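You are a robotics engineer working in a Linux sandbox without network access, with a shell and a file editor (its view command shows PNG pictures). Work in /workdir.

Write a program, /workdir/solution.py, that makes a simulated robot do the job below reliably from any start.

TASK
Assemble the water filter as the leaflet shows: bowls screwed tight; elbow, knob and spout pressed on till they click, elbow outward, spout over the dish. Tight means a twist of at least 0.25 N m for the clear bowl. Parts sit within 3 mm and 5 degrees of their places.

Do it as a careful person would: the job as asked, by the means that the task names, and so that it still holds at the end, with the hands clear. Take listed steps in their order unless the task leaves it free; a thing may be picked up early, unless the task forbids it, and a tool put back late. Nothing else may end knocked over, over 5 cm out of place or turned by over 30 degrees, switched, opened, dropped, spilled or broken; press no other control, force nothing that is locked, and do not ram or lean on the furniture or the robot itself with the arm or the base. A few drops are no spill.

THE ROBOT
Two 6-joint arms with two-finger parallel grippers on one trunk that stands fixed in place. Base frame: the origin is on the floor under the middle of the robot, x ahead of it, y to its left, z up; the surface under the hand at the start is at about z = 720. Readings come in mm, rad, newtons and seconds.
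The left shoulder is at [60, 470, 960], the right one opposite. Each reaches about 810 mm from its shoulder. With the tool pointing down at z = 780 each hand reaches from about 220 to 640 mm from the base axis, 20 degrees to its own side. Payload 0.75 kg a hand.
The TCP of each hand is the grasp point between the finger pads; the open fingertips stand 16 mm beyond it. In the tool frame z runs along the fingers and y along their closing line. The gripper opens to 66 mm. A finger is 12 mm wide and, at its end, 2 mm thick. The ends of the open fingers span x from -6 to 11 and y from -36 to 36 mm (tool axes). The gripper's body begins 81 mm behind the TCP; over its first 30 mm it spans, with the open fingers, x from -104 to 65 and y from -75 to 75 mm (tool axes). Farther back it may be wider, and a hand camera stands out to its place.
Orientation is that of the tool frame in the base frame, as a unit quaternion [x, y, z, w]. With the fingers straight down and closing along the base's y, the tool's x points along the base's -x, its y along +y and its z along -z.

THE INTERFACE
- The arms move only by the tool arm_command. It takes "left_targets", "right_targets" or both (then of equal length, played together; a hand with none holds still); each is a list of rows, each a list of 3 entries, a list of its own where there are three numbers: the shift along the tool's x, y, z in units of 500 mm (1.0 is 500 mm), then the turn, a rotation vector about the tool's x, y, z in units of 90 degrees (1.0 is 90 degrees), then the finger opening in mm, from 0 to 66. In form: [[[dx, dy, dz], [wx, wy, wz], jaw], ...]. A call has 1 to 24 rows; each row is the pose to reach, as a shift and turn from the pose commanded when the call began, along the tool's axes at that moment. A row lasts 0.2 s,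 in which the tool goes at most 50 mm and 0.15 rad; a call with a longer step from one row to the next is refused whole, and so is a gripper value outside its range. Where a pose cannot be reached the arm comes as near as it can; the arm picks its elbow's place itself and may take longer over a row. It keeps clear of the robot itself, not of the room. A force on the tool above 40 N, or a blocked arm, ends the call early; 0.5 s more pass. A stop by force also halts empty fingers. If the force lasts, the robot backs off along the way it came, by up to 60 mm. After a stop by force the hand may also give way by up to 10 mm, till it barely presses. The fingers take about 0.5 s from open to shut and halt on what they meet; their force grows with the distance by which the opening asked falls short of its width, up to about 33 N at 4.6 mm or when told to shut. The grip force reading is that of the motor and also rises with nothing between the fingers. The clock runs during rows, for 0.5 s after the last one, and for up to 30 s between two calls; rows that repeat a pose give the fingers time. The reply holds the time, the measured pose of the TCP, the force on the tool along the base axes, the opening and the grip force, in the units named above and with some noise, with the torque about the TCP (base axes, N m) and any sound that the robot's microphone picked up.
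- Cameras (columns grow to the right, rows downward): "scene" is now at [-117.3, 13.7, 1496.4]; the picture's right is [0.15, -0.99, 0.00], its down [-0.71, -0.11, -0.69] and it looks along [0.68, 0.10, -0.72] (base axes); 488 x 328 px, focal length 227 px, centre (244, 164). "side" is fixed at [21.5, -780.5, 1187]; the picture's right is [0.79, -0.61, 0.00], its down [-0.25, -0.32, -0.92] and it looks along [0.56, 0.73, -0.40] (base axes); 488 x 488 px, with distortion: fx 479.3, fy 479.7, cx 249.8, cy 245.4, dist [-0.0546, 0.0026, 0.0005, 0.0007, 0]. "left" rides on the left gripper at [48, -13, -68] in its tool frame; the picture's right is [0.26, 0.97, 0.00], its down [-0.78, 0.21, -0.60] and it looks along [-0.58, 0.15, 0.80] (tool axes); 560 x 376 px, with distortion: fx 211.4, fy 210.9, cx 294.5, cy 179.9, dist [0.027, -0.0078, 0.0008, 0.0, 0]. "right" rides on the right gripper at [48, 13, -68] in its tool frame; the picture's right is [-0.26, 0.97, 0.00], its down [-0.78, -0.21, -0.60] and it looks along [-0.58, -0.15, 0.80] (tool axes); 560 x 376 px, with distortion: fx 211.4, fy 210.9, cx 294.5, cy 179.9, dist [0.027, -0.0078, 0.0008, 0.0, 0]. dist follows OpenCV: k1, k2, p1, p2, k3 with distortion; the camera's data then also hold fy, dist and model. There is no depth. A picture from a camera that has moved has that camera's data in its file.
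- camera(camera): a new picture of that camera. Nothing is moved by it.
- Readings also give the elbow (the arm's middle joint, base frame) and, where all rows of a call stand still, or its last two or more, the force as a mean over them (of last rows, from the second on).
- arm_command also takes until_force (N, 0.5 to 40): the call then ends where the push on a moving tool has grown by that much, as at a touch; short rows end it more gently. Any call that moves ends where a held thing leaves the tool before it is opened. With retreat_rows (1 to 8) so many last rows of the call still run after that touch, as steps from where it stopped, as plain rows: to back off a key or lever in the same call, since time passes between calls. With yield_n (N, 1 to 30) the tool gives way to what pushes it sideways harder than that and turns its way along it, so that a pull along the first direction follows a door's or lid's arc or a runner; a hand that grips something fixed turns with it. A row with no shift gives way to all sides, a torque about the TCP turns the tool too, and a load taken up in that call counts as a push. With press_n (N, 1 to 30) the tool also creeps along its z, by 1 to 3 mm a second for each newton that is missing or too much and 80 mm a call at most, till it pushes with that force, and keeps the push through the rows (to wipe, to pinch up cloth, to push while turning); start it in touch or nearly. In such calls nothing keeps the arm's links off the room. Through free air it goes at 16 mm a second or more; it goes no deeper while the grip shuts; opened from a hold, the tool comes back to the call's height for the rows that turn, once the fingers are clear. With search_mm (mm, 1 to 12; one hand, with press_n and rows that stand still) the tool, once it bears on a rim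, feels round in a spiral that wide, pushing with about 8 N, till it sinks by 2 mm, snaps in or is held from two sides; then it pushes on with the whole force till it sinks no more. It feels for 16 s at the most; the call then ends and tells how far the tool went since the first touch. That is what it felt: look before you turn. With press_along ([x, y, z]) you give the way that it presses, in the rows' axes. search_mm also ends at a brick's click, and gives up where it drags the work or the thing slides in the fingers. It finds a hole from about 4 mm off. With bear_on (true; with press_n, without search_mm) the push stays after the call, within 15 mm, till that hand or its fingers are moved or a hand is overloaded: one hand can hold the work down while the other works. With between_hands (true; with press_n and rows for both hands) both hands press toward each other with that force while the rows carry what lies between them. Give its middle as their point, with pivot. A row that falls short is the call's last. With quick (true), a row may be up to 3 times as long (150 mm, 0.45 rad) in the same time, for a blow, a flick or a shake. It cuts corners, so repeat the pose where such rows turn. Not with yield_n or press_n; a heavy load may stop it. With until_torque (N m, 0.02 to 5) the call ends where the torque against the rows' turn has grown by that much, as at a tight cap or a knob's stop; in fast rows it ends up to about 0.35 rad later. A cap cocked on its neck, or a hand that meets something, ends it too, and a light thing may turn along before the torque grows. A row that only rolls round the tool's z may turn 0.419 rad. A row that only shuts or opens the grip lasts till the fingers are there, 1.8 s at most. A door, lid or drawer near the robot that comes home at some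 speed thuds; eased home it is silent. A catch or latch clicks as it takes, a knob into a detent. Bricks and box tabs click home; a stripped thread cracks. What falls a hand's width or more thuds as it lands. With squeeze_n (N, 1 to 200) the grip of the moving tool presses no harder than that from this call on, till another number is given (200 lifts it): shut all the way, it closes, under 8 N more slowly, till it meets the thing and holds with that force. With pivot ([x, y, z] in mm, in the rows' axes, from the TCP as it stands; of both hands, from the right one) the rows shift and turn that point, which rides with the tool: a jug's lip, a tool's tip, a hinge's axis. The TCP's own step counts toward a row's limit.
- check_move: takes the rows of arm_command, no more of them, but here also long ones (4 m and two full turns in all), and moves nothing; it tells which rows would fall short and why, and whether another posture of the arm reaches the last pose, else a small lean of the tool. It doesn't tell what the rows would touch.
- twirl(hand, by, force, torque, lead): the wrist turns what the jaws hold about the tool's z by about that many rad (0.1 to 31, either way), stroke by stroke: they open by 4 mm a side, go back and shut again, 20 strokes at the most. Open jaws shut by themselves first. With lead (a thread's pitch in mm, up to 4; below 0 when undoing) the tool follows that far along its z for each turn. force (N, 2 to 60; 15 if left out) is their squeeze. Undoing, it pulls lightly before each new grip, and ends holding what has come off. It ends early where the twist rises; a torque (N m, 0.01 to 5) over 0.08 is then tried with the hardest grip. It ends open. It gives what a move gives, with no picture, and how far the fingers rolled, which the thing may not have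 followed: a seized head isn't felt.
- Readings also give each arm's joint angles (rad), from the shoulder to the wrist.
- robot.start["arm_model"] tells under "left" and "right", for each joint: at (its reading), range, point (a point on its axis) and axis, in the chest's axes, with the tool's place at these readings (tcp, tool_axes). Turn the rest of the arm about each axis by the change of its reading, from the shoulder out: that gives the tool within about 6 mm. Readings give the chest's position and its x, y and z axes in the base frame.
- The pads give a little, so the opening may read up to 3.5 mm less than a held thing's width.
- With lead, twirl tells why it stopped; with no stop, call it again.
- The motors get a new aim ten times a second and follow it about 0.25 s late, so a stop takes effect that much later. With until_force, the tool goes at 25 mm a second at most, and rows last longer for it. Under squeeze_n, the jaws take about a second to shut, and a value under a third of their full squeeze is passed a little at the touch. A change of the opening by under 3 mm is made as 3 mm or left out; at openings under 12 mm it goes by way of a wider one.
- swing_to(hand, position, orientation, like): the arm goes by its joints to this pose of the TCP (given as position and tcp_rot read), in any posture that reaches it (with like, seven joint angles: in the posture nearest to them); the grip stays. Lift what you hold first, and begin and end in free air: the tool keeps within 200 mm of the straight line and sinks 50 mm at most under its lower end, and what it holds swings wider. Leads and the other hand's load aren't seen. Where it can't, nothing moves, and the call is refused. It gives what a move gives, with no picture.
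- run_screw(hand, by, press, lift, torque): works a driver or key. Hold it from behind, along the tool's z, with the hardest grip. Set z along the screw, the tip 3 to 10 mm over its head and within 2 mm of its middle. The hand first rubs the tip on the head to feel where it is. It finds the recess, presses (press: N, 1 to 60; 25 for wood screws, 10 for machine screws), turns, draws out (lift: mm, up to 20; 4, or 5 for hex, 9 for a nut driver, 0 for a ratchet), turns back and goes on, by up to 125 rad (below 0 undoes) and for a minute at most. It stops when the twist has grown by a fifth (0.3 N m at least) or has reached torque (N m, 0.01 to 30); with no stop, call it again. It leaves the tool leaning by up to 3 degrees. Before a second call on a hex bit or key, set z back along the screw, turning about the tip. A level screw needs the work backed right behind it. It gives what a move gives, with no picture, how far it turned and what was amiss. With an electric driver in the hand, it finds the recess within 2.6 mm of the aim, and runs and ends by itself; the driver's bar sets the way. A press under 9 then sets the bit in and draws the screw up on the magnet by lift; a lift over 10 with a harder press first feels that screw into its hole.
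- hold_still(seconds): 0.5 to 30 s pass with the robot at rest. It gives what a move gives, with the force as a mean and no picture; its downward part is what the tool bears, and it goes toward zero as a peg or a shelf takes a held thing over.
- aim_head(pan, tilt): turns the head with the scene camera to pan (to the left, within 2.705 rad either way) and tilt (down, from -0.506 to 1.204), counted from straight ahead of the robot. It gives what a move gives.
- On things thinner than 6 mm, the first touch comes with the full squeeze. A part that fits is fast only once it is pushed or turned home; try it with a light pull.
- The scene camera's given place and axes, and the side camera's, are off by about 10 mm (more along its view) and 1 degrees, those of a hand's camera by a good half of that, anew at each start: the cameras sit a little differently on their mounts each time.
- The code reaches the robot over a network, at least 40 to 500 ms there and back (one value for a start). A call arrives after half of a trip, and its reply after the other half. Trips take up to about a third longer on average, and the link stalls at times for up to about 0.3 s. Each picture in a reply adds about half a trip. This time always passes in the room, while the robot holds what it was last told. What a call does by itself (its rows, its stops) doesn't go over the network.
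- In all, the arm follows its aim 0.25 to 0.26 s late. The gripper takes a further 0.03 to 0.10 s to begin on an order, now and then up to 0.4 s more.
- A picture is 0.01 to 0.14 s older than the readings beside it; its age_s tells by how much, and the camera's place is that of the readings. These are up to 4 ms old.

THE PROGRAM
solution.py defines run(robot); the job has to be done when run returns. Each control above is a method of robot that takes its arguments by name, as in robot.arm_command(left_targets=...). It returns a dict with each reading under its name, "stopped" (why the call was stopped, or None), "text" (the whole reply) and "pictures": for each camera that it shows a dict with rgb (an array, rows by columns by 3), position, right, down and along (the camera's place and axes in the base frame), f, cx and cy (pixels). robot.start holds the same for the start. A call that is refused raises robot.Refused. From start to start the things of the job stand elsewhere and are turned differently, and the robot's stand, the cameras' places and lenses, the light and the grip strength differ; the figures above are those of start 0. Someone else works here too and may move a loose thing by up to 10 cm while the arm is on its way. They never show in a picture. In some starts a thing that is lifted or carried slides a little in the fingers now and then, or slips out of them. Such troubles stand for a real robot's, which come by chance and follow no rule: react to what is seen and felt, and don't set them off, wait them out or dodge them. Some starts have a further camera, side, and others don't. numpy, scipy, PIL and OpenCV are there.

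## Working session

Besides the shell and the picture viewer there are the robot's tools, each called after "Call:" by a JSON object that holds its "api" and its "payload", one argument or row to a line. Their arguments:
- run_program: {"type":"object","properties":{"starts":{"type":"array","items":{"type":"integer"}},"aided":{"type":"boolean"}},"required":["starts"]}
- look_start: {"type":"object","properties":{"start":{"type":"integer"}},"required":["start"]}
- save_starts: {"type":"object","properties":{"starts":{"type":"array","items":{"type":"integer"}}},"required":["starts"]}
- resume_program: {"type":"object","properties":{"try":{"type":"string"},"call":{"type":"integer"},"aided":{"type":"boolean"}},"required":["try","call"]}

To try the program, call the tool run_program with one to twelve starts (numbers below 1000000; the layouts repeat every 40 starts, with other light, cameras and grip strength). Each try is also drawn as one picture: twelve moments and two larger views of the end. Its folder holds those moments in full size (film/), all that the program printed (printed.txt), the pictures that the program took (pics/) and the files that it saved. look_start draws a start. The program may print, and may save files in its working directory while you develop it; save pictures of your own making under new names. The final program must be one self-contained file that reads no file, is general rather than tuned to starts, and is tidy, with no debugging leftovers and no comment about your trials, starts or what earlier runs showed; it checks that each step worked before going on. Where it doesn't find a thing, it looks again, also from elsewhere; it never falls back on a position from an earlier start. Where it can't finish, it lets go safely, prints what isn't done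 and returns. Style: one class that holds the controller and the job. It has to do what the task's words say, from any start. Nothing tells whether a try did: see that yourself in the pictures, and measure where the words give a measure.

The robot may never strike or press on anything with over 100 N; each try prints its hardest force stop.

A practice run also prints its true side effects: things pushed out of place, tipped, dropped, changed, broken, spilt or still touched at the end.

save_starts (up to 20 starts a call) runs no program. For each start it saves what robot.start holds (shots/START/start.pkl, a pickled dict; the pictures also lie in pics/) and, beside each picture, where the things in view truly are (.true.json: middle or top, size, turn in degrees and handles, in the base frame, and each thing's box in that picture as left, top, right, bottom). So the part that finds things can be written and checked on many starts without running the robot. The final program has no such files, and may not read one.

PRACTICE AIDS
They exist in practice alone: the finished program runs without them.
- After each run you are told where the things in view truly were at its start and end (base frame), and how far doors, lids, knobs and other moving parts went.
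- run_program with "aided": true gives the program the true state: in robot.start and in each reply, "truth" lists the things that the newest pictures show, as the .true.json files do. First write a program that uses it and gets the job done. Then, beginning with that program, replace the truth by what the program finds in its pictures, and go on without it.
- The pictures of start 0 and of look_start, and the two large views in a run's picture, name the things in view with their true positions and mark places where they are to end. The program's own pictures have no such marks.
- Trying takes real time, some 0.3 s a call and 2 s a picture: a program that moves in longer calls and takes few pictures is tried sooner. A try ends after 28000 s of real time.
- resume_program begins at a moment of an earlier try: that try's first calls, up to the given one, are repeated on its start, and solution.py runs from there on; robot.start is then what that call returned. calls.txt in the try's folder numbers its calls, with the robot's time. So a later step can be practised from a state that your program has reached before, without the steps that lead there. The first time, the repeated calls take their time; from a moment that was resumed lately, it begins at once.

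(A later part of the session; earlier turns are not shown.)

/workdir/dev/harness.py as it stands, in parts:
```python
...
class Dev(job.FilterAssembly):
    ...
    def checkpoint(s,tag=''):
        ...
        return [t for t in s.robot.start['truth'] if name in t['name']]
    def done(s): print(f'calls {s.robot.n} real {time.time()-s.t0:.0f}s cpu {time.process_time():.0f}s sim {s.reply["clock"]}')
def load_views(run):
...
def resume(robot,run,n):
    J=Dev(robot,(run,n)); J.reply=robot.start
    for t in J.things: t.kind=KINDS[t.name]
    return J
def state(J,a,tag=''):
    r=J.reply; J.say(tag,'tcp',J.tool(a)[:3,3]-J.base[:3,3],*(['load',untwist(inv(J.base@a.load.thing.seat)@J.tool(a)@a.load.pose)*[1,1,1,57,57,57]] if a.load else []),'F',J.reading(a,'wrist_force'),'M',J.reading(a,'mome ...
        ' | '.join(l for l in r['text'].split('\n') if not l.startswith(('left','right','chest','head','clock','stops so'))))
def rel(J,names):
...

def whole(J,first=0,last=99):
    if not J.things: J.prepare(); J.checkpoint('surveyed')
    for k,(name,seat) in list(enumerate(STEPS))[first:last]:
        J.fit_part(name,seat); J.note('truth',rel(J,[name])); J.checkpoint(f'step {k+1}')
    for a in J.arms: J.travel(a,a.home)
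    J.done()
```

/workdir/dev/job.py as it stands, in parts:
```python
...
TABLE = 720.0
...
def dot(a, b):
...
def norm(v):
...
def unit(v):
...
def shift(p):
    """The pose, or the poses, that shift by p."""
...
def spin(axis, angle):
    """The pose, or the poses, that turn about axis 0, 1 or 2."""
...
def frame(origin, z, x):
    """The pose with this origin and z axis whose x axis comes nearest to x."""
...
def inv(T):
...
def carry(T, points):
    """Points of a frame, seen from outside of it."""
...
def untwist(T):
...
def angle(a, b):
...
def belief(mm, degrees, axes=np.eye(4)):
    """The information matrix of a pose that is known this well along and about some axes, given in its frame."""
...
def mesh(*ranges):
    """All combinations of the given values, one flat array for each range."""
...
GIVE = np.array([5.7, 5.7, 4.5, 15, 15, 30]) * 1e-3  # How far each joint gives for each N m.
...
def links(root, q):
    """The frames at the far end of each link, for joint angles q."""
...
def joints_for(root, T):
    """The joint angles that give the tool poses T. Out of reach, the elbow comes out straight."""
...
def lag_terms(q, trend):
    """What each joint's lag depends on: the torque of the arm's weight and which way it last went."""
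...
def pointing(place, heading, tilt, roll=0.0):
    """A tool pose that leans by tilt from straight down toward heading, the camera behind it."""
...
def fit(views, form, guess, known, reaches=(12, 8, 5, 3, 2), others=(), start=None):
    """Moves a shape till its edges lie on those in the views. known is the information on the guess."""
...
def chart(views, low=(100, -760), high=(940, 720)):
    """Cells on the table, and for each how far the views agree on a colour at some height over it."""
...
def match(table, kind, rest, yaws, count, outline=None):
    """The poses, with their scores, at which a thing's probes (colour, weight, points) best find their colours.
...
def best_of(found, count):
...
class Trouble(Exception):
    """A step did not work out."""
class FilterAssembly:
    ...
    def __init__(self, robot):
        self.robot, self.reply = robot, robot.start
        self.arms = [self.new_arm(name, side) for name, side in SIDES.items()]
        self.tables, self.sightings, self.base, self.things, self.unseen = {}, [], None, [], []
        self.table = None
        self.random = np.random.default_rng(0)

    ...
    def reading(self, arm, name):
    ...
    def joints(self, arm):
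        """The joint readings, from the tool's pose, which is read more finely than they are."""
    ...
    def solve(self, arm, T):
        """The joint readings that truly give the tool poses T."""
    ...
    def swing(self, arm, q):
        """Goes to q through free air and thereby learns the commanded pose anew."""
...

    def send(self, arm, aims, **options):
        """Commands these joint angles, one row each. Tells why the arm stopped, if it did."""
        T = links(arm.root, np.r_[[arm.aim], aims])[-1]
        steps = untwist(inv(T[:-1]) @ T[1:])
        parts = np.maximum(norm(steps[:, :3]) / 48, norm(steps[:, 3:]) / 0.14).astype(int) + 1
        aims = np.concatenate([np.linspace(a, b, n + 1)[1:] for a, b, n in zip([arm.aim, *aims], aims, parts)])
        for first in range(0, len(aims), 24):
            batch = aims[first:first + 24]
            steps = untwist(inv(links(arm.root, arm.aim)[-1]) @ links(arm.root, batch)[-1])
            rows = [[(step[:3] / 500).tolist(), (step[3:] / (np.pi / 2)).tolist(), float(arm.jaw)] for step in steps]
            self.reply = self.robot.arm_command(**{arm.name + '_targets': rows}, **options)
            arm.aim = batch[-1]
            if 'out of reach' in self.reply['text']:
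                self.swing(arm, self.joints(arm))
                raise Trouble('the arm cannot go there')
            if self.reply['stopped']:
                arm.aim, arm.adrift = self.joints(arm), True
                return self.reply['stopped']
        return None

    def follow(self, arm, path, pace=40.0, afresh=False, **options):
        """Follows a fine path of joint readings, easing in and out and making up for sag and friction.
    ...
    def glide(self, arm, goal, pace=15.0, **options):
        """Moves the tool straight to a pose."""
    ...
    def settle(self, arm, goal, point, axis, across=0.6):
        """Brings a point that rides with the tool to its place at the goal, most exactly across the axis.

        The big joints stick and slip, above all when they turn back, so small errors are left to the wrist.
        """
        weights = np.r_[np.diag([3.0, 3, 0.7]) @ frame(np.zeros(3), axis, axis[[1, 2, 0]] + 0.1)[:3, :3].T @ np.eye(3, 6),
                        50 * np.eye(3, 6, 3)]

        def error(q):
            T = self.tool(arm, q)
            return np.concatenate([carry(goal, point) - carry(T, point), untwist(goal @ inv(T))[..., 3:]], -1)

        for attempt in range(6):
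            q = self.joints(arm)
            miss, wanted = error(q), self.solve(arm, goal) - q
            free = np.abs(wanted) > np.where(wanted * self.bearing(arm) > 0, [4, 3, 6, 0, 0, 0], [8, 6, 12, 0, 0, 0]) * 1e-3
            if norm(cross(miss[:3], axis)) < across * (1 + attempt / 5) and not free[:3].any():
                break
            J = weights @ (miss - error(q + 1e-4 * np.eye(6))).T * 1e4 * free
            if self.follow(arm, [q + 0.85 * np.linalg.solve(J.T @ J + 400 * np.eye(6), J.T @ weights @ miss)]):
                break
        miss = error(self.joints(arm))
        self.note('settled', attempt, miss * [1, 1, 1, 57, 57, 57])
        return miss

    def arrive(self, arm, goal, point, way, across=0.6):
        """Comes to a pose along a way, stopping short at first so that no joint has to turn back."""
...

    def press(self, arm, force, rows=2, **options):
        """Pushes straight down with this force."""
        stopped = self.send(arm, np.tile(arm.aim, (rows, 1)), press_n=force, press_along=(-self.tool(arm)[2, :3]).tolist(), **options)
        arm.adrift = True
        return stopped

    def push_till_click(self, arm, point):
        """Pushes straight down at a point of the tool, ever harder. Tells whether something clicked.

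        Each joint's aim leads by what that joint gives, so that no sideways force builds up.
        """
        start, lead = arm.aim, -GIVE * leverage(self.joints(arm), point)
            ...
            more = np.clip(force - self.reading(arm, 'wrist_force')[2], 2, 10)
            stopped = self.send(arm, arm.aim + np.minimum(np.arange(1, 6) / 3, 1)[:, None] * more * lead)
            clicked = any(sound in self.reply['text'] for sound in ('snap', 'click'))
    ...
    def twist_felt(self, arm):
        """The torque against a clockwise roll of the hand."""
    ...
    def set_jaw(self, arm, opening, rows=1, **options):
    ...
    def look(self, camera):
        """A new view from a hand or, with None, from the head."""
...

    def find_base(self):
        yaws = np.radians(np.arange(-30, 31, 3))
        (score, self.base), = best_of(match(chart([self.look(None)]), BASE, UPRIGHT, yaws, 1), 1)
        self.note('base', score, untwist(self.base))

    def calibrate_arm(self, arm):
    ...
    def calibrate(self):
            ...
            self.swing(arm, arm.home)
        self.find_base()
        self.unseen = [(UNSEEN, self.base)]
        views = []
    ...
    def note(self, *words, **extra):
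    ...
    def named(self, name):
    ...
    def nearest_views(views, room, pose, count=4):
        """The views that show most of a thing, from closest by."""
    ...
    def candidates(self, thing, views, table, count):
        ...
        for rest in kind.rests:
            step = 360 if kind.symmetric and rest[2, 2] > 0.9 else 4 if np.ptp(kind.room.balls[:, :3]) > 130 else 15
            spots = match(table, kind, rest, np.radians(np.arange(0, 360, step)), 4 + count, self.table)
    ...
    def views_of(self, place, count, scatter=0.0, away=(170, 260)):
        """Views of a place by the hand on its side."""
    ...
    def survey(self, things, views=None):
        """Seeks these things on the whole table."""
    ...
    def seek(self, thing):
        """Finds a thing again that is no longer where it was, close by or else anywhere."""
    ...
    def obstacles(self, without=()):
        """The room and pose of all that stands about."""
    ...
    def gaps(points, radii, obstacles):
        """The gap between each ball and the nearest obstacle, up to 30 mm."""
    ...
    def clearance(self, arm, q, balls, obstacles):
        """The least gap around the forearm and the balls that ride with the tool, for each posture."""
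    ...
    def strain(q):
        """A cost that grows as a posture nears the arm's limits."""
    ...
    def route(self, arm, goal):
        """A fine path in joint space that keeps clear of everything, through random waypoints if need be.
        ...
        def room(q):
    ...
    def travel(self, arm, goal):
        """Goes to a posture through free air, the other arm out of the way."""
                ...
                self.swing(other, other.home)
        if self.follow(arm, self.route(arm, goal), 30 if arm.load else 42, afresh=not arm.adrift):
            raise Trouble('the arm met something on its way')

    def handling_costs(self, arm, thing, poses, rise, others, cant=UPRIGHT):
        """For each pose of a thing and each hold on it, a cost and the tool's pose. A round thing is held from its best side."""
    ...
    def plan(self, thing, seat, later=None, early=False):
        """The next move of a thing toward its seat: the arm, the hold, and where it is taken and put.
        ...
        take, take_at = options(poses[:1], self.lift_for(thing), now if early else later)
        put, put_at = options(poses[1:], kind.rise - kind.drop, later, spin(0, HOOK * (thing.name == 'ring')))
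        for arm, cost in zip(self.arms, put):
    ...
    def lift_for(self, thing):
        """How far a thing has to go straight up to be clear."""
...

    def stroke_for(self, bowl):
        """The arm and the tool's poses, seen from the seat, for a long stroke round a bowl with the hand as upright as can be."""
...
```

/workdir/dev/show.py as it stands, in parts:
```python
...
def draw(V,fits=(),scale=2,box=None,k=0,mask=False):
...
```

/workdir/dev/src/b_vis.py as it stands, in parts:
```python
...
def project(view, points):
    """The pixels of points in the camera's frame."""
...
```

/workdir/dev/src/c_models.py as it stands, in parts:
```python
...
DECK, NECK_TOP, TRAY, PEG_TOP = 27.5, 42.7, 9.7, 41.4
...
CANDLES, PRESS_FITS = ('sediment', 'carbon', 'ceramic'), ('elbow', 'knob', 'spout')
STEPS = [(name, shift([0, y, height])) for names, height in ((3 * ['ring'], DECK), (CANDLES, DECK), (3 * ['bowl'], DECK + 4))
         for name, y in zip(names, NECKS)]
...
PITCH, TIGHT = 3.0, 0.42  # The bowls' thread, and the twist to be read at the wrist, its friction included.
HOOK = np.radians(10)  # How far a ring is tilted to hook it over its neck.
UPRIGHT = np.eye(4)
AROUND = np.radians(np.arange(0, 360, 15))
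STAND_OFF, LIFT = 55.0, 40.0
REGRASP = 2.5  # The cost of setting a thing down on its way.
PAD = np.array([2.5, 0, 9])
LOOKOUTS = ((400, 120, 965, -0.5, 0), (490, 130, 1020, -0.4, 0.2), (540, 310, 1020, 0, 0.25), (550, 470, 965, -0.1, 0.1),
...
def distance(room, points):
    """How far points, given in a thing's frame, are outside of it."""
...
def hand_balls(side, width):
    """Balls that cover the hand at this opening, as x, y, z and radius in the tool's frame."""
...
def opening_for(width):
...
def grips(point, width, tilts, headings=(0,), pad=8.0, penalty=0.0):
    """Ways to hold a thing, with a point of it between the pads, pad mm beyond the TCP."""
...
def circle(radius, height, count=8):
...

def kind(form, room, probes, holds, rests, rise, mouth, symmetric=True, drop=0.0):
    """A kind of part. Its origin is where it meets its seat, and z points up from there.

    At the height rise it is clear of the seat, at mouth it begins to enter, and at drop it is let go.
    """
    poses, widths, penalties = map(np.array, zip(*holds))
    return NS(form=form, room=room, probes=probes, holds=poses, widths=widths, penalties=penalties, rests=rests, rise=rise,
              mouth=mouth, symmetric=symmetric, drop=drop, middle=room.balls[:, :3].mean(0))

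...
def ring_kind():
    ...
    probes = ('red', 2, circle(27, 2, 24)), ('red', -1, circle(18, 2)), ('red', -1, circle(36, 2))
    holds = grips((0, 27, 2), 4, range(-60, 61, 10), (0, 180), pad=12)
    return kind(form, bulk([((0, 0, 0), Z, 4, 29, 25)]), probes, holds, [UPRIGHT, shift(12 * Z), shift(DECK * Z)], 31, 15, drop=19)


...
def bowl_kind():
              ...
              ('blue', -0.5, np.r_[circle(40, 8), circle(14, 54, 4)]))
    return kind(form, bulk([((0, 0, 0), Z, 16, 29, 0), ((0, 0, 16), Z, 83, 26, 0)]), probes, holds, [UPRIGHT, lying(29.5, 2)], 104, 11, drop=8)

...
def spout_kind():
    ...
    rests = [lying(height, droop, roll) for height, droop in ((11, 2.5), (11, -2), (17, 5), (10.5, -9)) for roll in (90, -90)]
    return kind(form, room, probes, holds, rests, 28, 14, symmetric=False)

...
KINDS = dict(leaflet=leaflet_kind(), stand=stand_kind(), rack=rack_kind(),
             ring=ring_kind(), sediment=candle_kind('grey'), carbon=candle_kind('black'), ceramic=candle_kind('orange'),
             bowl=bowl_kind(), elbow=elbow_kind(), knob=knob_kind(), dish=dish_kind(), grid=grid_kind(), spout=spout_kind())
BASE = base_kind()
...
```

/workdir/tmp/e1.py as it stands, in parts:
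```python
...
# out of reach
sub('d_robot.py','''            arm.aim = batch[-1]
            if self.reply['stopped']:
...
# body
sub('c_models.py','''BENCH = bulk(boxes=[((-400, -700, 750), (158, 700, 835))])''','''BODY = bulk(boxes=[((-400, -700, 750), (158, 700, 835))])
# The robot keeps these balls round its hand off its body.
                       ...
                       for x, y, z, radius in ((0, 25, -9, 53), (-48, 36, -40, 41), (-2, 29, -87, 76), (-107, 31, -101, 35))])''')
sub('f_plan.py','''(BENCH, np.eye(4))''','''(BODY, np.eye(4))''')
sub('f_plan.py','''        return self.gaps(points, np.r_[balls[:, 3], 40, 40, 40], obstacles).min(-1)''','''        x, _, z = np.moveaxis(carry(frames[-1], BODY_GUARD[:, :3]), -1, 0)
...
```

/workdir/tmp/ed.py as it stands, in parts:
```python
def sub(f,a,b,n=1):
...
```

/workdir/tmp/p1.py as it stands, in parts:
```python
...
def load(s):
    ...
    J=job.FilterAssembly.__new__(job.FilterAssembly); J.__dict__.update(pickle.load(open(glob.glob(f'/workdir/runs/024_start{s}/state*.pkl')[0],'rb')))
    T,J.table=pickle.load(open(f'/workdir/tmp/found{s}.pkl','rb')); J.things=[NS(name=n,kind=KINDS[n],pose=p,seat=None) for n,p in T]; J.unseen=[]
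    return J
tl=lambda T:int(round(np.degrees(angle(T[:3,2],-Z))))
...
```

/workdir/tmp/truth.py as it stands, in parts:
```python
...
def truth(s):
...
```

View /workdir/tmp/s.png

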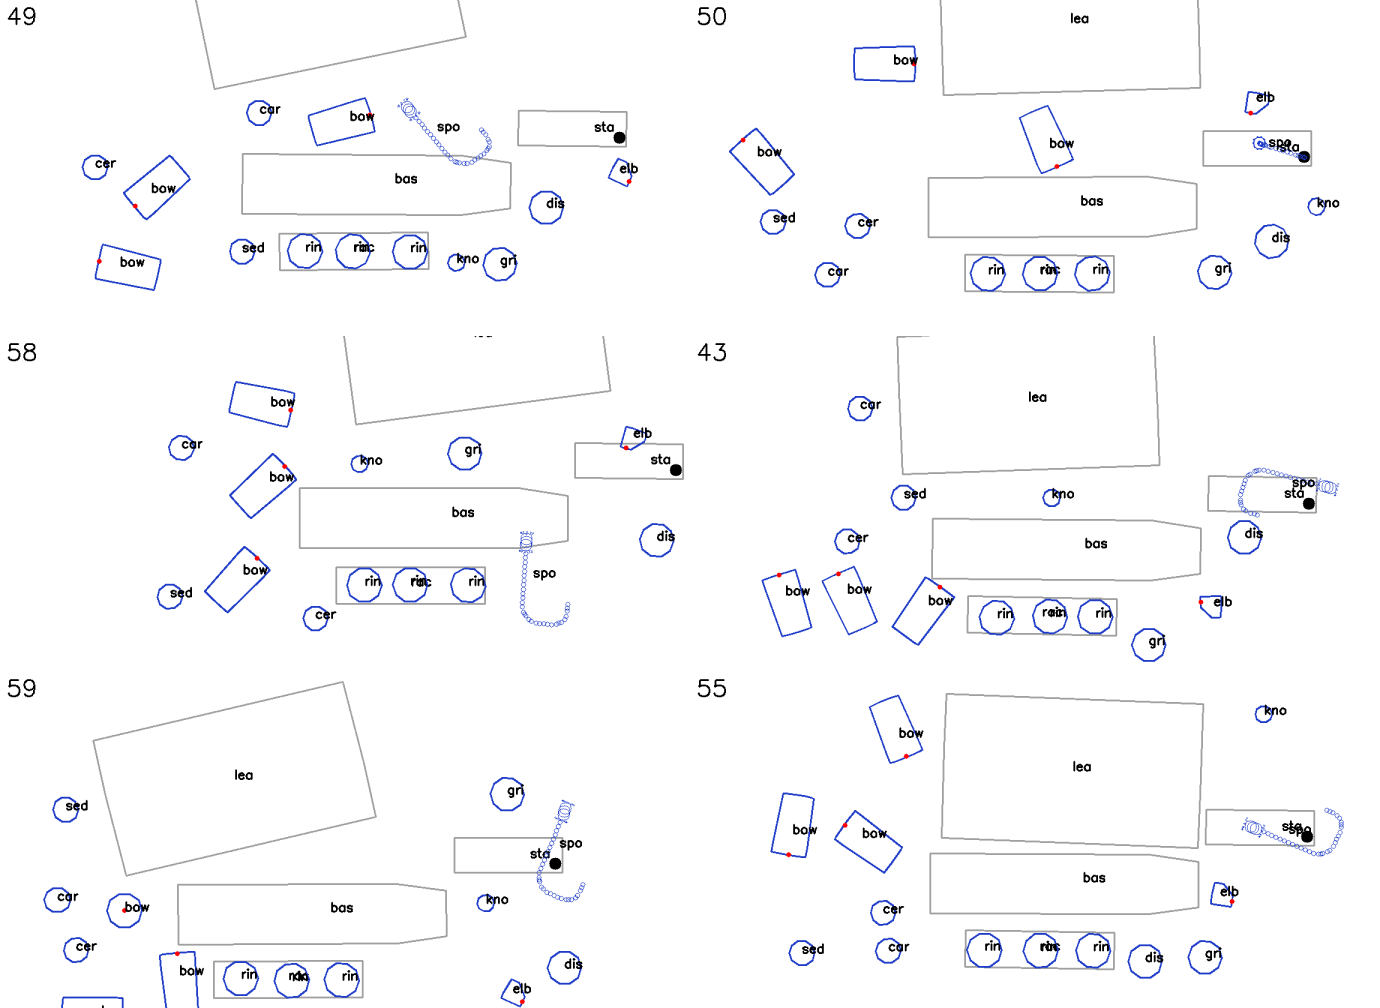

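```bash
cd /workdir && cat > dev/src/g_handle.py <<'EOF'

    # ------------------------------------------------------------ taking and putting

    def screens(self, thing):
        """The shapes that may hide a thing, or the base, from a camera."""
        near = [(other.kind.form, other.pose) for other in self.things
                if other is not thing and other.pose is not None and other.name != 'ring']
        return near + ([(BASE.form, self.base)] if thing else [])

    def refit(self, views, thing, guess, mm=10, degrees=10, reaches=(14, 8, 5, 3, 2)):
        """Fits a resting thing, which is free to slide and turn on the table and hardly else."""
        tilt = dict(spout=6, elbow=5, ring=4).get(thing.name, 1.5)
        known = belief((mm, mm, tilt), (tilt, tilt, degrees), inv(guess) @ shift(guess[:3, 3]))
        return fit(views, thing.kind.form, guess, known, reaches, self.screens(thing))

    def take(self, move):
        """Looks at a thing from ever closer, grips it and lifts it clear."""
        arm, thing, hold = move.arm, move.thing, move.grip
        arm.jaw = opening_for(move.width)
        self.travel(arm, self.solve(arm, thing.pose @ hold @ shift(-STAND_OFF * Z)))
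        for back in (25, 0):
            view = self.look(arm)
            result = self.refit([view], thing, thing.pose, *((10, 10) if back else (3, 4, (6, 3, 2))))
            self.note('close', thing.name, result.share, result.count, untwist(inv(thing.pose) @ result.pose) * [1, 1, 1, 57, 57, 57], view=view, fits=[result])
            if result.share < thing.kind.clarity:
                raise Trouble(f'the {thing.name} is not where it was')
            thing.pose = result.pose
            if back:
                self.glide(arm, thing.pose @ hold @ shift(-back * Z))
        self.arrive(arm, thing.pose @ hold, 8 * Z, self.tool(arm)[:3, 2], 0.9)
        self.set_jaw(arm, 0, squeeze_n=200)
        self.note('gripped', self.reading(arm, 'width'), self.reading(arm, 'grasp_force'))
        if not max(move.width - 7, 1.5) < self.reading(arm, 'width') < move.width + 1.5:
            raise Trouble(f'the fingers missed the {thing.name}')
        pose = inv(self.tool(arm)) @ thing.pose
        pose[1, 3] -= carry(pose @ hold, PAD)[1]
        arm.load = NS(thing=thing, pose=pose, width=move.width, origin=thing.pose)
        self.glide(arm, shift(self.lift_for(thing) * Z) @ self.tool(arm))
        self.check_load(arm)

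    def check_load(self, arm):
        """Sees how the load sits between the pads, where it may have slid or swung."""
        load, view = arm.load, self.look(arm)
        if not max(load.width - 7, 1.5) < view.width < load.width + 4:
            raise Trouble(f'the {load.thing.name} has slipped')
        guess, pads = view.tool @ load.pose, inv(load.pose) @ shift(PAD)
        known = belief((3, 0.4, 3), (4 if load.thing.name == 'spout' else 1.5, 5, 1.5), pads)
        result = max((fit([view], load.thing.kind.form, guess, known, reaches) for reaches in ((4, 3, 2), (16, 9, 5, 3, 2))),
                     key=lambda result: result.count)
        self.note('held', load.thing.name, result.share, result.count, untwist(inv(guess) @ result.pose) * [1, 1, 1, 57, 57, 57], self.reading(arm, 'width'), view=view, fits=[result])
        if result.share > load.thing.kind.clarity:
            load.pose = inv(view.tool) @ result.pose
        load.thing.pose = view.tool @ load.pose
        return view

    def track_base(self, *views):
        """Follows the base, which slides under a light push, and all that sits on it. Returns its pose as the views have it."""
        result = fit(views, BASE.form, self.base, belief((4, 4, 2), (0.4, 0.4, 0.8)), (10, 6, 3, 2), self.screens(None))
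        if result.share < 0.7:
            starts = [*self.base @ shift(circle(16, 0, 6))] + ([self.spot_base(views)] if len(views) > 1 else [])
            results = [fit(views, BASE.form, start, belief((15, 15, 2), (0.4, 0.4, 4)), (24, 16, 10, 6, 3, 2), self.screens(None)) for start in starts]
            result = max([result] + results, key=lambda result: result.merit)
        self.note('base', result.share, result.count, untwist(inv(self.base) @ result.pose) * [1, 1, 1, 57, 57, 57], view=views[0], fits=[result])
        if result.share < 0.5:
            raise Trouble('the base is not where it was')
        self.base = shift([*result.pose[:2, 3], TABLE]) @ spin(2, untwist(result.pose)[5])
        for thing in self.things:
            if thing.seat is not None:
                thing.pose = self.base @ thing.seat
        return result.pose

    def hover(self, move):
        """Brings the load over where it is to go, and returns the tool pose that would put it there."""
        arm, kind = move.arm, move.thing.kind
        place = self.base @ move.seat if move.stopover is None else move.stopover
        place = frame(place[:3, 3], place[:3, 2], (move.put @ arm.load.pose if kind.symmetric else place)[:3, 0])
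        seat, above = inv(self.base) @ place, shift((kind.rise if move.on_base else LIFT) * Z)
        self.travel(arm, self.solve(arm, above @ place @ inv(arm.load.pose)))
        view = self.check_load(arm)
        goal = (self.track_base(view) @ seat if move.on_base else place) @ inv(arm.load.pose)
        self.glide(arm, above @ goal)
        return goal

    def back_off(self, arm, way):
        self.glide(arm, shift(way) @ self.tool(arm))
        self.swing(arm, self.joints(arm))

    def release(self, arm):
        load, arm.load = arm.load, None
        load.thing.pose = self.tool(arm) @ load.pose
        self.set_jaw(arm, opening_for(load.width))
        self.back_off(arm, -STAND_OFF * self.tool(arm)[:3, 2])

    def set_down(self, arm, goal):
        """Lowers the load till it bears, and lets go."""
        self.arrive(arm, shift(8 * Z) @ goal, arm.load.pose[:3, 3], -Z, 2)
        self.press(arm, 2, 6)
        self.release(arm)

    def lower_in(self, move):
        """Lowers the load into its seat or onto its peg, feeling round for it if it stops on the rim."""
        arm, kind = move.arm, move.thing.kind
        for _ in range(3):
            goal = self.hover(move)
            self.arrive(arm, shift((kind.mouth + 7) * Z) @ goal, arm.load.pose[:3, 3], -Z)
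            for options in ({}, dict(search_mm=4)):
                self.press(arm, 4, 6, **options)
                height = (self.tool(arm) @ arm.load.pose - goal @ arm.load.pose)[2, 3]
                self.note('lowered', move.thing.name, untwist(inv(goal @ arm.load.pose) @ self.tool(arm) @ arm.load.pose) * [1, 1, 1, 57, 57, 57], self.reading(arm, 'wrist_force'), self.reply['stopped'])
                if height < kind.drop + max(kind.mouth / 2, 4):
                    return
            self.back_off(arm, (kind.rise - height) * Z)
        raise Trouble(f'the {move.thing.name} does not go into its seat')

    # ------------------------------------------------------------ the joints of the filter

    def hook_ring(self, move):
        """Hooks the ring's far side over the neck, draws it snug, levels it and lets it fall."""
        arm, goal = move.arm, self.hover(move)
        centre = (goal @ arm.load.pose)[:3, 3]
        held = unit((carry(goal, PAD) - centre) * [1, 1, 0])
        far = frame(centre - 25 * held, Z, held)
        stages = [far @ shift([-slack, 0, NECK_TOP - DECK + height]) @ spin(1, -tilt) @ inv(far) @ goal
                  for tilt, height, slack in ((HOOK, 5, 2.5), (HOOK, -4.5, 2.5), (HOOK, -4.5, -3), (0.62 * HOOK, -6, -4))]
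        self.arrive(arm, stages[0], arm.load.pose[:3, 3], -Z)
        for stage in stages[1:]:
            self.glide(arm, stage, 3)
            self.note('hook', untwist(inv(far) @ self.tool(arm) @ inv(goal) @ far) * [1, 1, 1, 57, 57, 57] - [0, 0, NECK_TOP - DECK, 0, 0, 0], self.reading(arm, 'wrist_force'))
        self.relax(arm)
        arm.load = None
        self.set_jaw(arm, 16)
        self.back_off(arm, LIFT * Z)

    def wipe_ring(self, ring, pose):
        """Wipes the high side of a cocked ring off the neck's rim with the shut fingertips."""
        out = unit(-pose[:3, 2] * [1, 1, 0])
        spot = frame(ring.pose[:3, 3] + 25.5 * out + (NECK_TOP - DECK + 8) * Z, Z, out)
        lean, aside, roll = np.radians(mesh((-10, 0, 10, 20, 30), (-30, -15, 0, 15, 30), (0, 180)))
        poses = spot @ spin(0, aside) @ pointing(np.zeros(3), 0, lean, roll) @ shift(-TIP)
        arm, tool = self.best_pose(poses, 3 * np.abs(aside) + 6 * np.abs(lean - 0.1), 0, ring)
        arm.jaw, base = 0.0, self.base
        self.travel(arm, self.solve(arm, shift(30 * Z) @ tool))
        self.arrive(arm, self.track_base(self.look(arm)) @ inv(base) @ tool, TIP, -Z)
        self.press(arm, 3, 4)
        self.note('wipe', carry(inv(spot) @ self.tool(arm), TIP), self.reading(arm, 'wrist_force'))
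        self.press(arm, 3, 8, aside=6 * out)
        self.note('wipe', carry(inv(spot) @ self.tool(arm), TIP), self.reading(arm, 'wrist_force'))
        self.back_off(arm, LIFT * Z + 4 * out)

    def screw(self, bowl):
        """Runs a bowl down its thread, stroke by stroke, and tightens it. The light grip slips at the thread's end."""
        arm, stroke = self.stroke_for(bowl)
        arm.jaw, turned = 66.0, 0.0
        self.travel(arm, self.solve(arm, shift(35 * Z) @ self.base @ bowl.seat @ stroke[0]))
        sinking = shift(np.outer(np.linspace(0, 1 + PITCH * len(stroke) / 36, len(stroke)), -Z))
        while turned < 5:
            seat = self.track_base(self.look(arm)) @ bowl.seat
            self.glide(arm, seat @ stroke[0], 8)
            self.settle(arm, seat @ stroke[0], 8 * Z, Z, 1.2)
            self.set_jaw(arm, 0, squeeze_n=12)
            stopped = self.follow(arm, self.solve(arm, seat @ sinking @ stroke)[1:], until_torque=0.14)
            count = norm(untwist(inv(seat @ stroke) @ self.tool(arm))[:, 3:]).argmin()
            turned += max(count, 1) / 36
            self.note('stroke', turned, self.twist_felt(arm), self.reading(arm, 'wrist_force'), self.reading(arm, 'width'), bool(stopped))
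            bowl.fast = bool(stopped or self.twist_felt(arm) > 0.2) and self.tighten(arm)
            self.set_jaw(arm, 66)
            if bowl.fast:
                break
            self.follow(arm, self.solve(arm, seat @ stroke[count::-1]))
        self.back_off(arm, LIFT * Z)

    def tighten(self, arm):
        """Rolls the wrist on in small steps with the full grip. Tells whether the twist rose far enough."""
        self.set_jaw(arm, 0, squeeze_n=200)
        for _ in range(16):
            step = np.clip(0.8 * GIVE[5] * (TIGHT + 0.08 - self.twist_felt(arm)), 0.004, 0.012)
            self.send(arm, np.tile(arm.aim + [0, 0, 0, 0, 0, step], (3, 1)))
            self.note('tighten', self.twist_felt(arm), self.joints(arm)[5] * 57)
            if self.twist_felt(arm) > TIGHT:
                return True
        return False

    def inspect(self, thing):
        """Sees how a thing lies at its seat, from several sides unless the first look is good. Returns its pose, if it is there."""
        views, form = [self.look(self.last_arm)], thing.kind.form
        cocked = spin(2, AROUND[::2]) @ shift([26.5, 0, 2]) @ spin(1, 0.3) @ shift([-27, 0, -2])
        starts, known = ([UPRIGHT, *cocked], belief(1, 1.5)) if thing.name == 'ring' else ([UPRIGHT], belief((1, 1, 4), (1.5, 1.5, 10)))
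        for again in (False, True):
            views = self.views_of(thing.pose[:3, 3], 3, away=(130, 190)) if again else views
            seat = self.track_base(*views) @ thing.seat
            result = max((fit(views, form, seat @ start, known, (6, 4, 3, 2), self.screens(thing)) for start in starts), key=lambda result: result.merit)
            error = untwist(inv(seat) @ result.pose)
            self.note('inspect', thing.name, result.share, result.count, error * [1, 1, 1, 57, 57, 57], view=views[0], fits=[result])
            seen = result.share > thing.kind.clarity and result.count > 15
            seated = seen and norm(error[:3]) < 2.5 and norm(error[3:5 if thing.kind.symmetric else 6]) < np.radians(4)
            if seated or again:
                return seated, result.pose if seen else None

    # ------------------------------------------------------------ the job

    def carry_out(self, move):
        """Takes a thing and leaves it in its seat or at a stopover."""
        arm, thing = move.arm, move.thing
        self.note('move', thing.name, arm.name, move.cost, move.leg, np.degrees(angle((thing.pose @ move.grip)[:3, 2], -Z)), np.degrees(angle(move.put[:3, 2], -Z)), move.width, move.stopover is None)
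        thing.in_doubt = True
        thing.tried.append((arm, thing.pose @ move.grip))
        self.take(move)
        if not move.on_base:
            self.set_down(arm, self.hover(move))
        elif thing.name == 'ring':
            self.hook_ring(move)
        else:
            self.lower_in(move)
            thing.fast = thing.name in PRESS_FITS and move.stopover is None and self.push_till_click(arm, arm.load.pose[:3, 3])
            self.release(arm)
        thing.in_doubt = False
        if move.stopover is None:
            thing.seat, thing.pose = move.seat, self.base @ move.seat

    def finish(self, thing):
        """Works on a thing that was left in its seat. Tells whether it is done; if it has to be taken anew, it loses its seat."""
        if thing.name == 'bowl' and not thing.fast:
            self.screw(thing)
        seated, pose = self.inspect(thing)
        if thing.fast or seated and thing.name not in PRESS_FITS + ('bowl',):
            if not seated:
                print(f'The {thing.name} is fast, but does not look quite in its place.')
            return True
        if thing.name == 'ring' and pose is not None:
            self.wipe_ring(thing, pose)
        else:
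            thing.seat, thing.pose, thing.in_doubt = None, thing.pose if pose is None else pose, pose is None
        return False

    def free_hands(self):
        """Puts back what a hand still holds, and draws the hands out from among the parts."""
        for arm in self.arms:
            if arm.load and self.reading(arm, 'width') > 1.5:
                goal = arm.load.origin @ inv(arm.load.pose)
                self.travel(arm, self.solve(arm, shift(LIFT * Z) @ goal))
                self.set_down(arm, goal)
            arm.load = None
            if self.tool(arm)[2, 3] < TABLE + 130:
                self.set_jaw(arm, opening_for(self.reading(arm, 'width')))
                self.back_off(arm, 15 * Z - 30 * self.tool(arm)[:3, 2])

    def recover(self):
        """Frees the hands after a mishap, and finds the base and all that is in doubt."""
        self.free_hands()
        self.track_base(*self.views_of(self.base[:3, 3], 3, 80, (220, 300)))
        for thing in self.things:
            if thing.in_doubt:
                self.seek(thing)
                thing.in_doubt = False

    def persist(self, attempt, *arguments):
        """Repeats an attempt till it tells of success, setting things right after each mishap."""
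        trouble = None
        for _ in range(14):
            try:
                if trouble or any(thing.in_doubt for thing in self.things):
                    self.recover()
                    trouble = None
                if attempt(*arguments):
                    return
            except Trouble as mishap:
                trouble = mishap
                self.note('trouble', trouble, loud=True)
        raise trouble or Trouble('it would not go')

    def loose(self, name):
        return [thing for thing in self.named(name) if thing.seat is None]

    def fit_part(self, name, seat):
        """Takes a step of the leaflet one stage on. Tells whether it is done."""
        for thing in self.things:
            if thing.seat is seat:
                return self.finish(thing)
        move = min((self.plan(thing, seat) for thing in self.loose(name)), key=lambda move: move.cost)
        if not np.isfinite(move.cost):
            raise Trouble(f'no hand can bring the {name} to its seat')
        self.carry_out(move)
        return False

    def clear_early(self, thing):
        """Moves a part that the growing filter would shut in to a roomier place, while it can still be reached."""
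        turn = max(index for index, (name, _) in enumerate(STEPS) if name == thing.name)
        gone = [thing] + [other for name, _ in STEPS[:turn] for other in self.named(name)]
        later = self.obstacles(gone) + [(KINDS[name].room, self.base @ seat) for name, seat in STEPS[:turn]]
        cost = self.plan(thing, STEPS[turn][1], later).cost
        move = self.plan(thing, STEPS[turn][1], later, early=True) if cost > 4.5 else None
        if move and move.cost < cost - 1:
            self.carry_out(move)
        return True

    def prepare(self):
        views = self.calibrate()
        self.things = [NS(name=name, kind=KINDS[name], pose=None, seat=None, fast=False, in_doubt=False, tried=[])
                       for name in [*KINDS] + 2 * ['ring', 'bowl']]
        self.survey(self.things, views)
        self.unseen = []

    def beside_base(self):
        return [thing for thing in self.things if thing.name in {name for name, _ in STEPS[3:]}
                and distance(BASE.room, carry(inv(self.base) @ thing.pose, thing.kind.middle)) < 130]

    def assemble(self):
        self.prepare()
        for thing in self.beside_base():
            self.persist(self.clear_early, thing)
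        for name, seat in STEPS:
            self.persist(self.fit_part, name, seat)
        for arm in self.arms:
            self.travel(arm, arm.home)
EOF
cat > tmp/e2.py <<'EOF'
import sys; sys.path.insert(0,'/workdir/tmp')
from ed import sub
sub('d_robot.py','''    def send(self, arm, aims, **options):
        """Commands these joint angles, one row each. Tells why the arm stopped, if it did."""
''','''    def send(self, arm, aims, may_stop=False, **options):
        """Commands these joint angles, one row each. Tells why the arm stopped, if it was meant to feel its way."""
        self.last_arm = arm
''')
sub('d_robot.py','''                arm.aim, arm.adrift = self.joints(arm), True
                return self.reply['stopped']
''','''                arm.aim, arm.adrift = self.joints(arm), True
                if 'left the tool' in self.reply['stopped'] or not (may_stop or options):
                    raise Trouble(self.reply['stopped'])
                return self.reply['stopped']
''')
sub('d_robot.py','''            if self.follow(arm, [q + 0.85 * np.linalg.solve(J.T @ J + 400 * np.eye(6), J.T @ weights @ miss)]):
                break
''','''            self.follow(arm, [q + 0.85 * np.linalg.solve(J.T @ J + 400 * np.eye(6), J.T @ weights @ miss)])
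''')
sub('d_robot.py','''    def press(self, arm, force, rows=2, **options):
        """Pushes straight down with this force."""
        stopped = self.send(arm, np.tile(arm.aim, (rows, 1)), press_n=force, press_along=(-self.tool(arm)[2, :3]).tolist(), **options)
        arm.adrift = True
        return stopped
''','''    def relax(self, arm):
        """Aims at where the arm is, so that it stops pushing."""
        q = self.joints(arm)
        self.send(arm, np.tile(q + dot(arm.lag, lag_terms(q, 0)), (2, 1)))

    def press(self, arm, force, rows, aside=np.zeros(3), **options):
        """Pushes straight down with this force, moving aside meanwhile."""
        aims = joints_for(arm.root, shift(np.linspace(0 * aside, aside, rows)) @ links(arm.root, arm.aim)[-1])
        self.send(arm, aims, press_n=force, press_along=(-self.tool(arm)[2, :3]).tolist(), **options)
        arm.adrift = True
''')
sub('d_robot.py','''[:, None] * more * lead)''','''[:, None] * more * lead, may_stop=True)''')
sub('d_robot.py','''    def find_base(self):
        yaws = np.radians(np.arange(-30, 31, 3))
        (score, self.base), = best_of(match(chart([self.look(None)]), BASE, UPRIGHT, yaws, 1), 1)
        self.note('base', score, untwist(self.base))
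''','''    def spot_base(self, views):
        """Roughly where the base is."""
        for _, pose in best_of(match(chart(views), BASE, UPRIGHT, np.radians(np.arange(-30, 31, 3)), 1), 1):
            return pose
        raise Trouble('the base is nowhere to be seen')
''')
sub('d_robot.py','''        self.find_base()
''','''        self.base = self.spot_base([self.look(None)])
''')
sub('d_robot.py','''        self.table = None
''','''        self.table = self.last_arm = None
''')
sub('f_plan.py','''        if self.follow(arm, self.route(arm, goal), 30 if arm.load else 42, afresh=not arm.adrift):
            raise Trouble('the arm met something on its way')
''','''        self.follow(arm, self.route(arm, goal), 30 if arm.load else 42, afresh=not arm.adrift)
''')
sub('f_plan.py','''        put, put_at = options(''','''        for arm, tool in thing.tried:
            take[self.arms.index(arm)] += 3 * (norm(untwist(inv(tool) @ take_at[self.arms.index(arm), 0]) / [150, 150, 150, 1, 1, 1]) < 0.3)
        put, put_at = options(''')
sub('f_plan.py','''self.arms.index(arm)''','''int(arm.side < 0)''',2)
sub('f_plan.py','''    def stroke_for(self, bowl):''','''    def best_pose(self, poses, costs, opening, thing):
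        """The arm and the one of these tool poses that are best for working on a thing from above."""
        options = []
        for arm in self.arms:
            q = self.solve(arm, shift(np.outer((0, LIFT), Z))[:, None] @ poses)
            gap = self.clearance(arm, q, hand_balls(arm.side, opening), self.obstacles([thing])).min(0)
            options += zip(costs + self.strain(q).max(0) + np.where(gap < 1, np.inf, 3 / np.maximum(gap, 1)), [arm] * len(poses), poses)
        cost, arm, pose = min(options, key=lambda option: option[0])
        if not np.isfinite(cost):
            raise Trouble(f'no hand can get at the {thing.name}')
        return arm, pose

    def stroke_for(self, bowl):''')
sub('c_models.py','''PAD = np.array([2.5, 0, 9])''','''PAD, TIP = np.array([2.5, 0, 9]), np.array([2.7, 0, 16])''')
sub('c_models.py','''HOOK = np.radians(10)''','''HOOK = np.radians(12)''')
sub('c_models.py','''symmetric=True, drop=0.0):''','''symmetric=True, drop=0.0, clarity=0.4):''')
sub('c_models.py','''and at drop it is let go.
''','''and at drop it is let go.
    clarity is the share of its edges that has to show where it is said to be.
''')
sub('c_models.py','''symmetric=symmetric, drop=drop,''','''symmetric=symmetric, drop=drop, clarity=clarity,''')
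sub('c_models.py','''104, 11, drop=8)''','''104, 11, drop=8, clarity=0.27)''')
sub('c_models.py','''rests, 28, 14, symmetric=False)''','''rests, 28, 14, symmetric=False, clarity=0.3)''')
sub('c_models.py','''[UPRIGHT, shift(12 * Z), shift(DECK * Z)], 31, 15, drop=19)''','''rests, 31, 15, drop=19, clarity=0.55)''')
sub('c_models.py','''    holds = grips((0, 27, 2), 4, range(-60, 61, 10), (0, 180), pad=12)
''','''    holds = grips((0, 27, 2), 4, range(-60, 61, 10), (0, 180), pad=12)
    rests = [UPRIGHT, shift(12 * Z), shift(DECK * Z), shift((DECK + 12) * Z) @ spin(1, 0.4)]
''')
sub('e_find.py','''kind.symmetric and rest[2, 2] > 0.9 else''','''kind.symmetric and rest[2, 2] > 0.99 else''')
EOF
python3 tmp/e2.py && python3 dev/build.py && python3 - <<'EOF'
import re
s=open('/workdir/dev/harness.py').read()
i=s.index('def whole(')
s=s[:i]+'''def whole(J,first=0,last=99):
    try:
        if not J.things:
            J.prepare(); J.checkpoint('surveyed')
            for t in J.beside_base(): J.persist(J.clear_early,t)
            J.checkpoint('cleared')
        for k,(name,seat) in list(enumerate(STEPS))[first:last]:
            J.persist(J.fit_part,name,seat); J.note('truth',rel(J,[name])); J.checkpoint(f'step {k+1}')
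        for a in J.arms: J.travel(a,a.home)
    finally: J.done()
'''
s=s.replace("""sim {s.reply["clock"]}')""","""sim {s.reply["clock"]} mem {__import__("resource").getrusage(0).ru_maxrss//1000}')""")
s=s.replace("""    for t in J.things: t.kind=KINDS[t.name]
""","""    for t in J.things:
        t.kind=KINDS[t.name]
        for k,v in dict(fast=False,in_doubt=False,tried=[]).items(): t.__dict__.setdefault(k,v)
        if t.seat is not None: t.seat=min((s for n,s in STEPS if n==t.name),key=lambda s:norm((s-t.seat).ravel()))
""")
open('/workdir/dev/harness.py','w').write(s)
s=open('/workdir/tmp/p1.py').read()
s=s.replace("pose=p,seat=None)","pose=p,seat=None,fast=False,in_doubt=False,tried=[])")
open('/workdir/tmp/p1.py','w').write(s)
EOF
cat > solution.py <<'EOF'
import sys; sys.path.insert(0,'/workdir/dev')
from harness import *
@guarded
def run(robot):
    whole(Dev(robot))
EOF
grep -n "tried" dev/job.py | head
```

```text
1616 lines
438:    Each eighth of a turn gives its own best places, so that a thing's look-alike turns are all tried.
1247:        for arm, tool in thing.tried:
1508:        thing.tried.append((arm, thing.pose @ move.grip))
1600:        self.things = [NS(name=name, kind=KINDS[name], pose=None, seat=None, fast=False, in_doubt=False, tried=[])
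```

```bash
cd /workdir && cat > tmp/p3.py <<'EOF'
import sys; sys.path.insert(0,'/workdir/tmp')
from p1 import *
def test(s,name,near,sets):
    J=load(s); t=min(J.named(name),key=lambda t:norm(t.pose[:2,3]-near)); K=t.kind
    for tag,holds in sets.items():
        t.kind=copy.copy(K); t.kind.holds,t.kind.widths,t.kind.penalties=map(np.array,zip(*holds))
        b=K.room.balls; sunk=max(TABLE-(carry(t.pose,b[:,:3])[:,2]-b[:,3]).min(),0); o=''
        for a in J.arms:
            for ob in (J.obstacles([t]),[]):
                c,T=J.handling_costs(a,t,(shift(sunk*Z)@t.pose)[None],40,ob); i=c[0].argmin()
                o+=f' {a.name[0]}{"" if ob else "(free)"} {c[0,i]:.1f} t{tl(T[0,i])} n{np.isfinite(c).sum()}'
        print(s,name,tag,o)
B={f'z{z}':grips((0,0,z),52,range(-120,121,10)) for z in (80,55,32)}
B['collar']=grips((0,0,8),58,range(-150,151,10))
B['pad12']=grips((0,0,55),52,range(-120,121,10),pad=12)
B['rim']=[h for z in (4,) for h in grips((0,26.8,z),4.5,range(110,251,10),pad=9)]
test(49,'bowl',[589,-41],B); test(59,'bowl',[208,372],B); test(50,'bowl',[503,-37],B)
S={f'z{z}':grips((0,0,z),w,[s*t for s in (1,-1) for t in (95,110,125,140)],range(0,360,30),p) for z,w,p in ((50,9,11.5),(80,9,11.5),(18,20,10.5))}
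test(55,'spout',[527,-350],S)
EOF
python3 tmp/p3.py
```

```text
49 bowl z80  l inf t147 n0 l(free) 0.9 t43 n8 r inf t147 n0 r(free) inf t147 n0
49 bowl z55  l inf t147 n0 l(free) 1.3 t36 n8 r inf t147 n0 r(free) inf t147 n0
49 bowl z32  l inf t147 n0 l(free) 2.3 t45 n3 r 3.0 t39 n4 r(free) 3.0 t39 n4
49 bowl collar  l inf t117 n0 l(free) inf t117 n0 r 1.9 t34 n8 r(free) 1.9 t34 n8
49 bowl pad12  l 1.9 t36 n3 l(free) 1.0 t36 n8 r 4.0 t39 n2 r(free) 3.1 t39 n2
49 bowl rim  l inf t17 n0 l(free) inf t17 n0 r inf t17 n0 r(free) inf t17 n0
59 bowl z80  l inf t148 n0 l(free) inf t148 n0 r inf t148 n0 r(free) inf t148 n0
59 bowl z55  l inf t148 n0 l(free) inf t148 n0 r inf t148 n0 r(free) inf t148 n0
59 bowl z32  l inf t148 n0 l(free) inf t148 n0 r inf t148 n0 r(free) inf t148 n0
59 bowl collar  l inf t118 n0 l(free) inf t118 n0 r inf t118 n0 r(free) inf t118 n0
59 bowl pad12  l inf t148 n0 l(free) inf t148 n0 r inf t148 n0 r(free) inf t148 n0
59 bowl rim  l inf t18 n0 l(free) inf t18 n0 r inf t18 n0 r(free) inf t18 n0
50 bowl z80  l 3.7 t40 n3 l(free) 3.7 t40 n3 r 4.6 t31 n1 r(free) 4.6 t31 n1
50 bowl z55  l 2.2 t34 n5 l(free) 2.2 t34 n6 r 0.6 t31 n4 r(free) 0.6 t31 n4
50 bowl z32  l 1.9 t31 n3 l(free) 1.4 t34 n7 r 0.3 t28 n4 r(free) 0.3 t28 n4
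50 bowl collar  l inf t118 n0 l(free) 1.1 t34 n10 r 0.4 t23 n6 r(free) 0.2 t28 n11
50 bowl pad12  l 1.4 t34 n7 l(free) 1.4 t34 n7 r 0.4 t31 n4 r(free) 0.4 t31 n4
50 bowl rim  l inf t18 n0 l(free) inf t18 n0 r inf t18 n0 r(free) inf t18 n0
55 spout z50  l inf t90 n0 l(free) inf t90 n0 r inf t90 n0 r(free) 0.4 t1 n14
55 spout z80  l inf t90 n0 l(free) inf t90 n0 r inf t90 n0 r(free) 0.5 t1 n8
55 spout z18  l inf t90 n0 l(free) inf t90 n0 r inf t90 n0 r(free) 0.3 t1 n12
```

```bash
cd /workdir && cat > tmp/p4.py <<'EOF'
import sys; sys.path.insert(0,'/workdir/tmp')
from p1 import *
from truth import truth
for s in range(40):
    L=[f"{t['name'].split()[-1]}{np.round(t['centre'][:2]).astype(int).tolist()}y{t['yaw']:.0f}" for t in (truth(s).values() if isinstance(truth(s),dict) else truth(s)) if t['centre'][0]<262]
    if L: print(s,*L)
J=load(59); t=min(J.named('bowl'),key=lambda t:t.pose[0,3]); a=J.arms[0]
for tag,holds in dict(a=grips((0,0,55),52,range(-120,121,10)),b=grips((0,0,55),52,range(-120,121,10),pad=13),c=grips((0,0,85),52,range(-120,121,10),pad=13),rim=grips((0,26.8,5),4.5,range(100,261,10),pad=11)).items():
    H=np.array([h[0] for h in holds]); T=(t.pose@spin(2,AROUND)[:,None]@H).reshape(-1,4,4); q=J.solve(a,T)
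    b=hand_balls(1,opening_for(holds[0][1])); P=carry(T,b[:,:3]); g=J.gaps(P,b[:,3],J.obstacles([t])).min(1)
    x,_,z=np.moveaxis(carry(T,BODY_GUARD[:,:3]),-1,0); G=(np.hypot(np.maximum(x-152,0),np.maximum(np.abs(z-806)-8,0))-BODY_GUARD[:,3]).min(1)
    ok=np.isfinite(J.strain(q))&(g>1); i=np.where(ok,G,-99).argmax(); print(tag,ok.sum(),G[i].round(),tl(T[i]),g[i].round(),J.strain(q)[i].round(1))
EOF
python3 tmp/p4.py
```

```text
19 elbow[241, -284]y155 bowl[209, 418]y88 bowl[260, 271]y-175
22 grid[260, -131]y141 ring[260, 0]y-89
25 grid[251, -261]y125
38 bowl[222, 80]y50
a 2 -3.0 40 1.0 0.2
b 5 -3.0 40 5.0 0.2
c 5 0.0 43 4.0 0.1
rim 12 22.0 31 5.0 0.0
```

```bash
cd /workdir && cat > tmp/p5.py <<'EOF'
import sys; sys.path.insert(0,'/workdir/tmp')
from p1 import *
J=load(55); t=J.named('spout')[0]; st=J.named('stand')[0]; a=J.arms[1]
np.set_printoptions(precision=1,suppress=True)
print((inv(st.pose)@t.pose)[:3])
tube=np.array([(0,0,18),(0,0,40),(0,0,50),(0,0,65),(0,0,80),(0,0,112),(37,0,152),(75,0,125)])
print(carry(inv(st.pose)@t.pose,tube))
for z,w in ((10,20),(18,20),(25,20),(40,9),(50,9),(65,9),(80,9),(112,9)):
    holds=grips((0,0,z),w,[s*x for s in (1,-1) for x in range(35,146,15)],range(0,360,15),11.5 if w<10 else 11)
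    H=np.array([h[0] for h in holds]); T=t.pose@H; q=J.solve(a,T); b=hand_balls(-1,opening_for(w)); P=carry(T,b[:,:3])
    G=J.gaps(P,b[:,3],J.obstacles([t])); g=np.where(np.isfinite(J.strain(q)),G.min(1),-99); i=g.argmax(); k=G[i].argmin()
    print(z,g[i].round(1),tl(T[i]),b[k],carry(inv(st.pose),P[i,k]))
EOF
python3 tmp/p5.py; python3 - <<'EOF'
import sys; sys.path.insert(0,'/workdir/tmp'); sys.path.insert(0,'/workdir/dev')
from p1 import *
J=load(55); t=J.named('spout')[0]; st=J.named('stand')[0]
V=load_views('024_start55'); near=J.nearest_views(V,t.kind.room,t.pose,3); I=[]
for v in near:
    c=project(v,carry(inv(v.pose)@t.pose,t.kind.middle)); I.append(draw(v,[(t.kind.form,t.pose)],3,(c[0]-100,c[1]-90,200,180))[::-1,::-1])
cv2.imwrite('/workdir/tmp/s.png',np.hstack(I)[...,::-1])
EOF
```

```text
[[ 0.9 -0.1 -0.4  6.5]
 [-0.4 -0.1 -0.9 25.5]
 [ 0.   1.  -0.1 16.2]]
[[  -0.6    9.    14.2]
 [  -9.1  -11.1   11.8]
 [ -13.   -20.2   10.7]
 [ -18.9  -33.9    9.1]
 [ -24.8  -47.6    7.4]
 [ -37.3  -76.9    4. ]
 [ -18.9 -128.     0. ]
 [  26.6 -118.3    3.4]]
10 1.7 14 [  8.  -18.1  16.    0. ] [-12.3  27.3   8.7]
18 -2.4 48 [-7.7 23.7  3.   0.4] [-18.3  27.2   5. ]
25 -1.9 14 [-3.  15.8 16.   0. ] [ 8.7 -9.6 10.1]
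40 -1.0 1 [ 9.5 15.2 10.   0.2] [  7.5 -10.6  13.6]
50 -1.1 1 [ 8.  12.6 16.   0. ] [-26.7 -20.3   5.9]
65 -1.2 21 [  9.5 -10.8  10.    0.2] [-25.3 -23.1   6. ]
80 -1.7 29 [ 9.5 10.8 10.   0.2] [-12.1 -45.6   5.5]
112 -2.4 46 [ -5.2 -15.2  10.    0.2] [-21.7 -79.   10.7]
```

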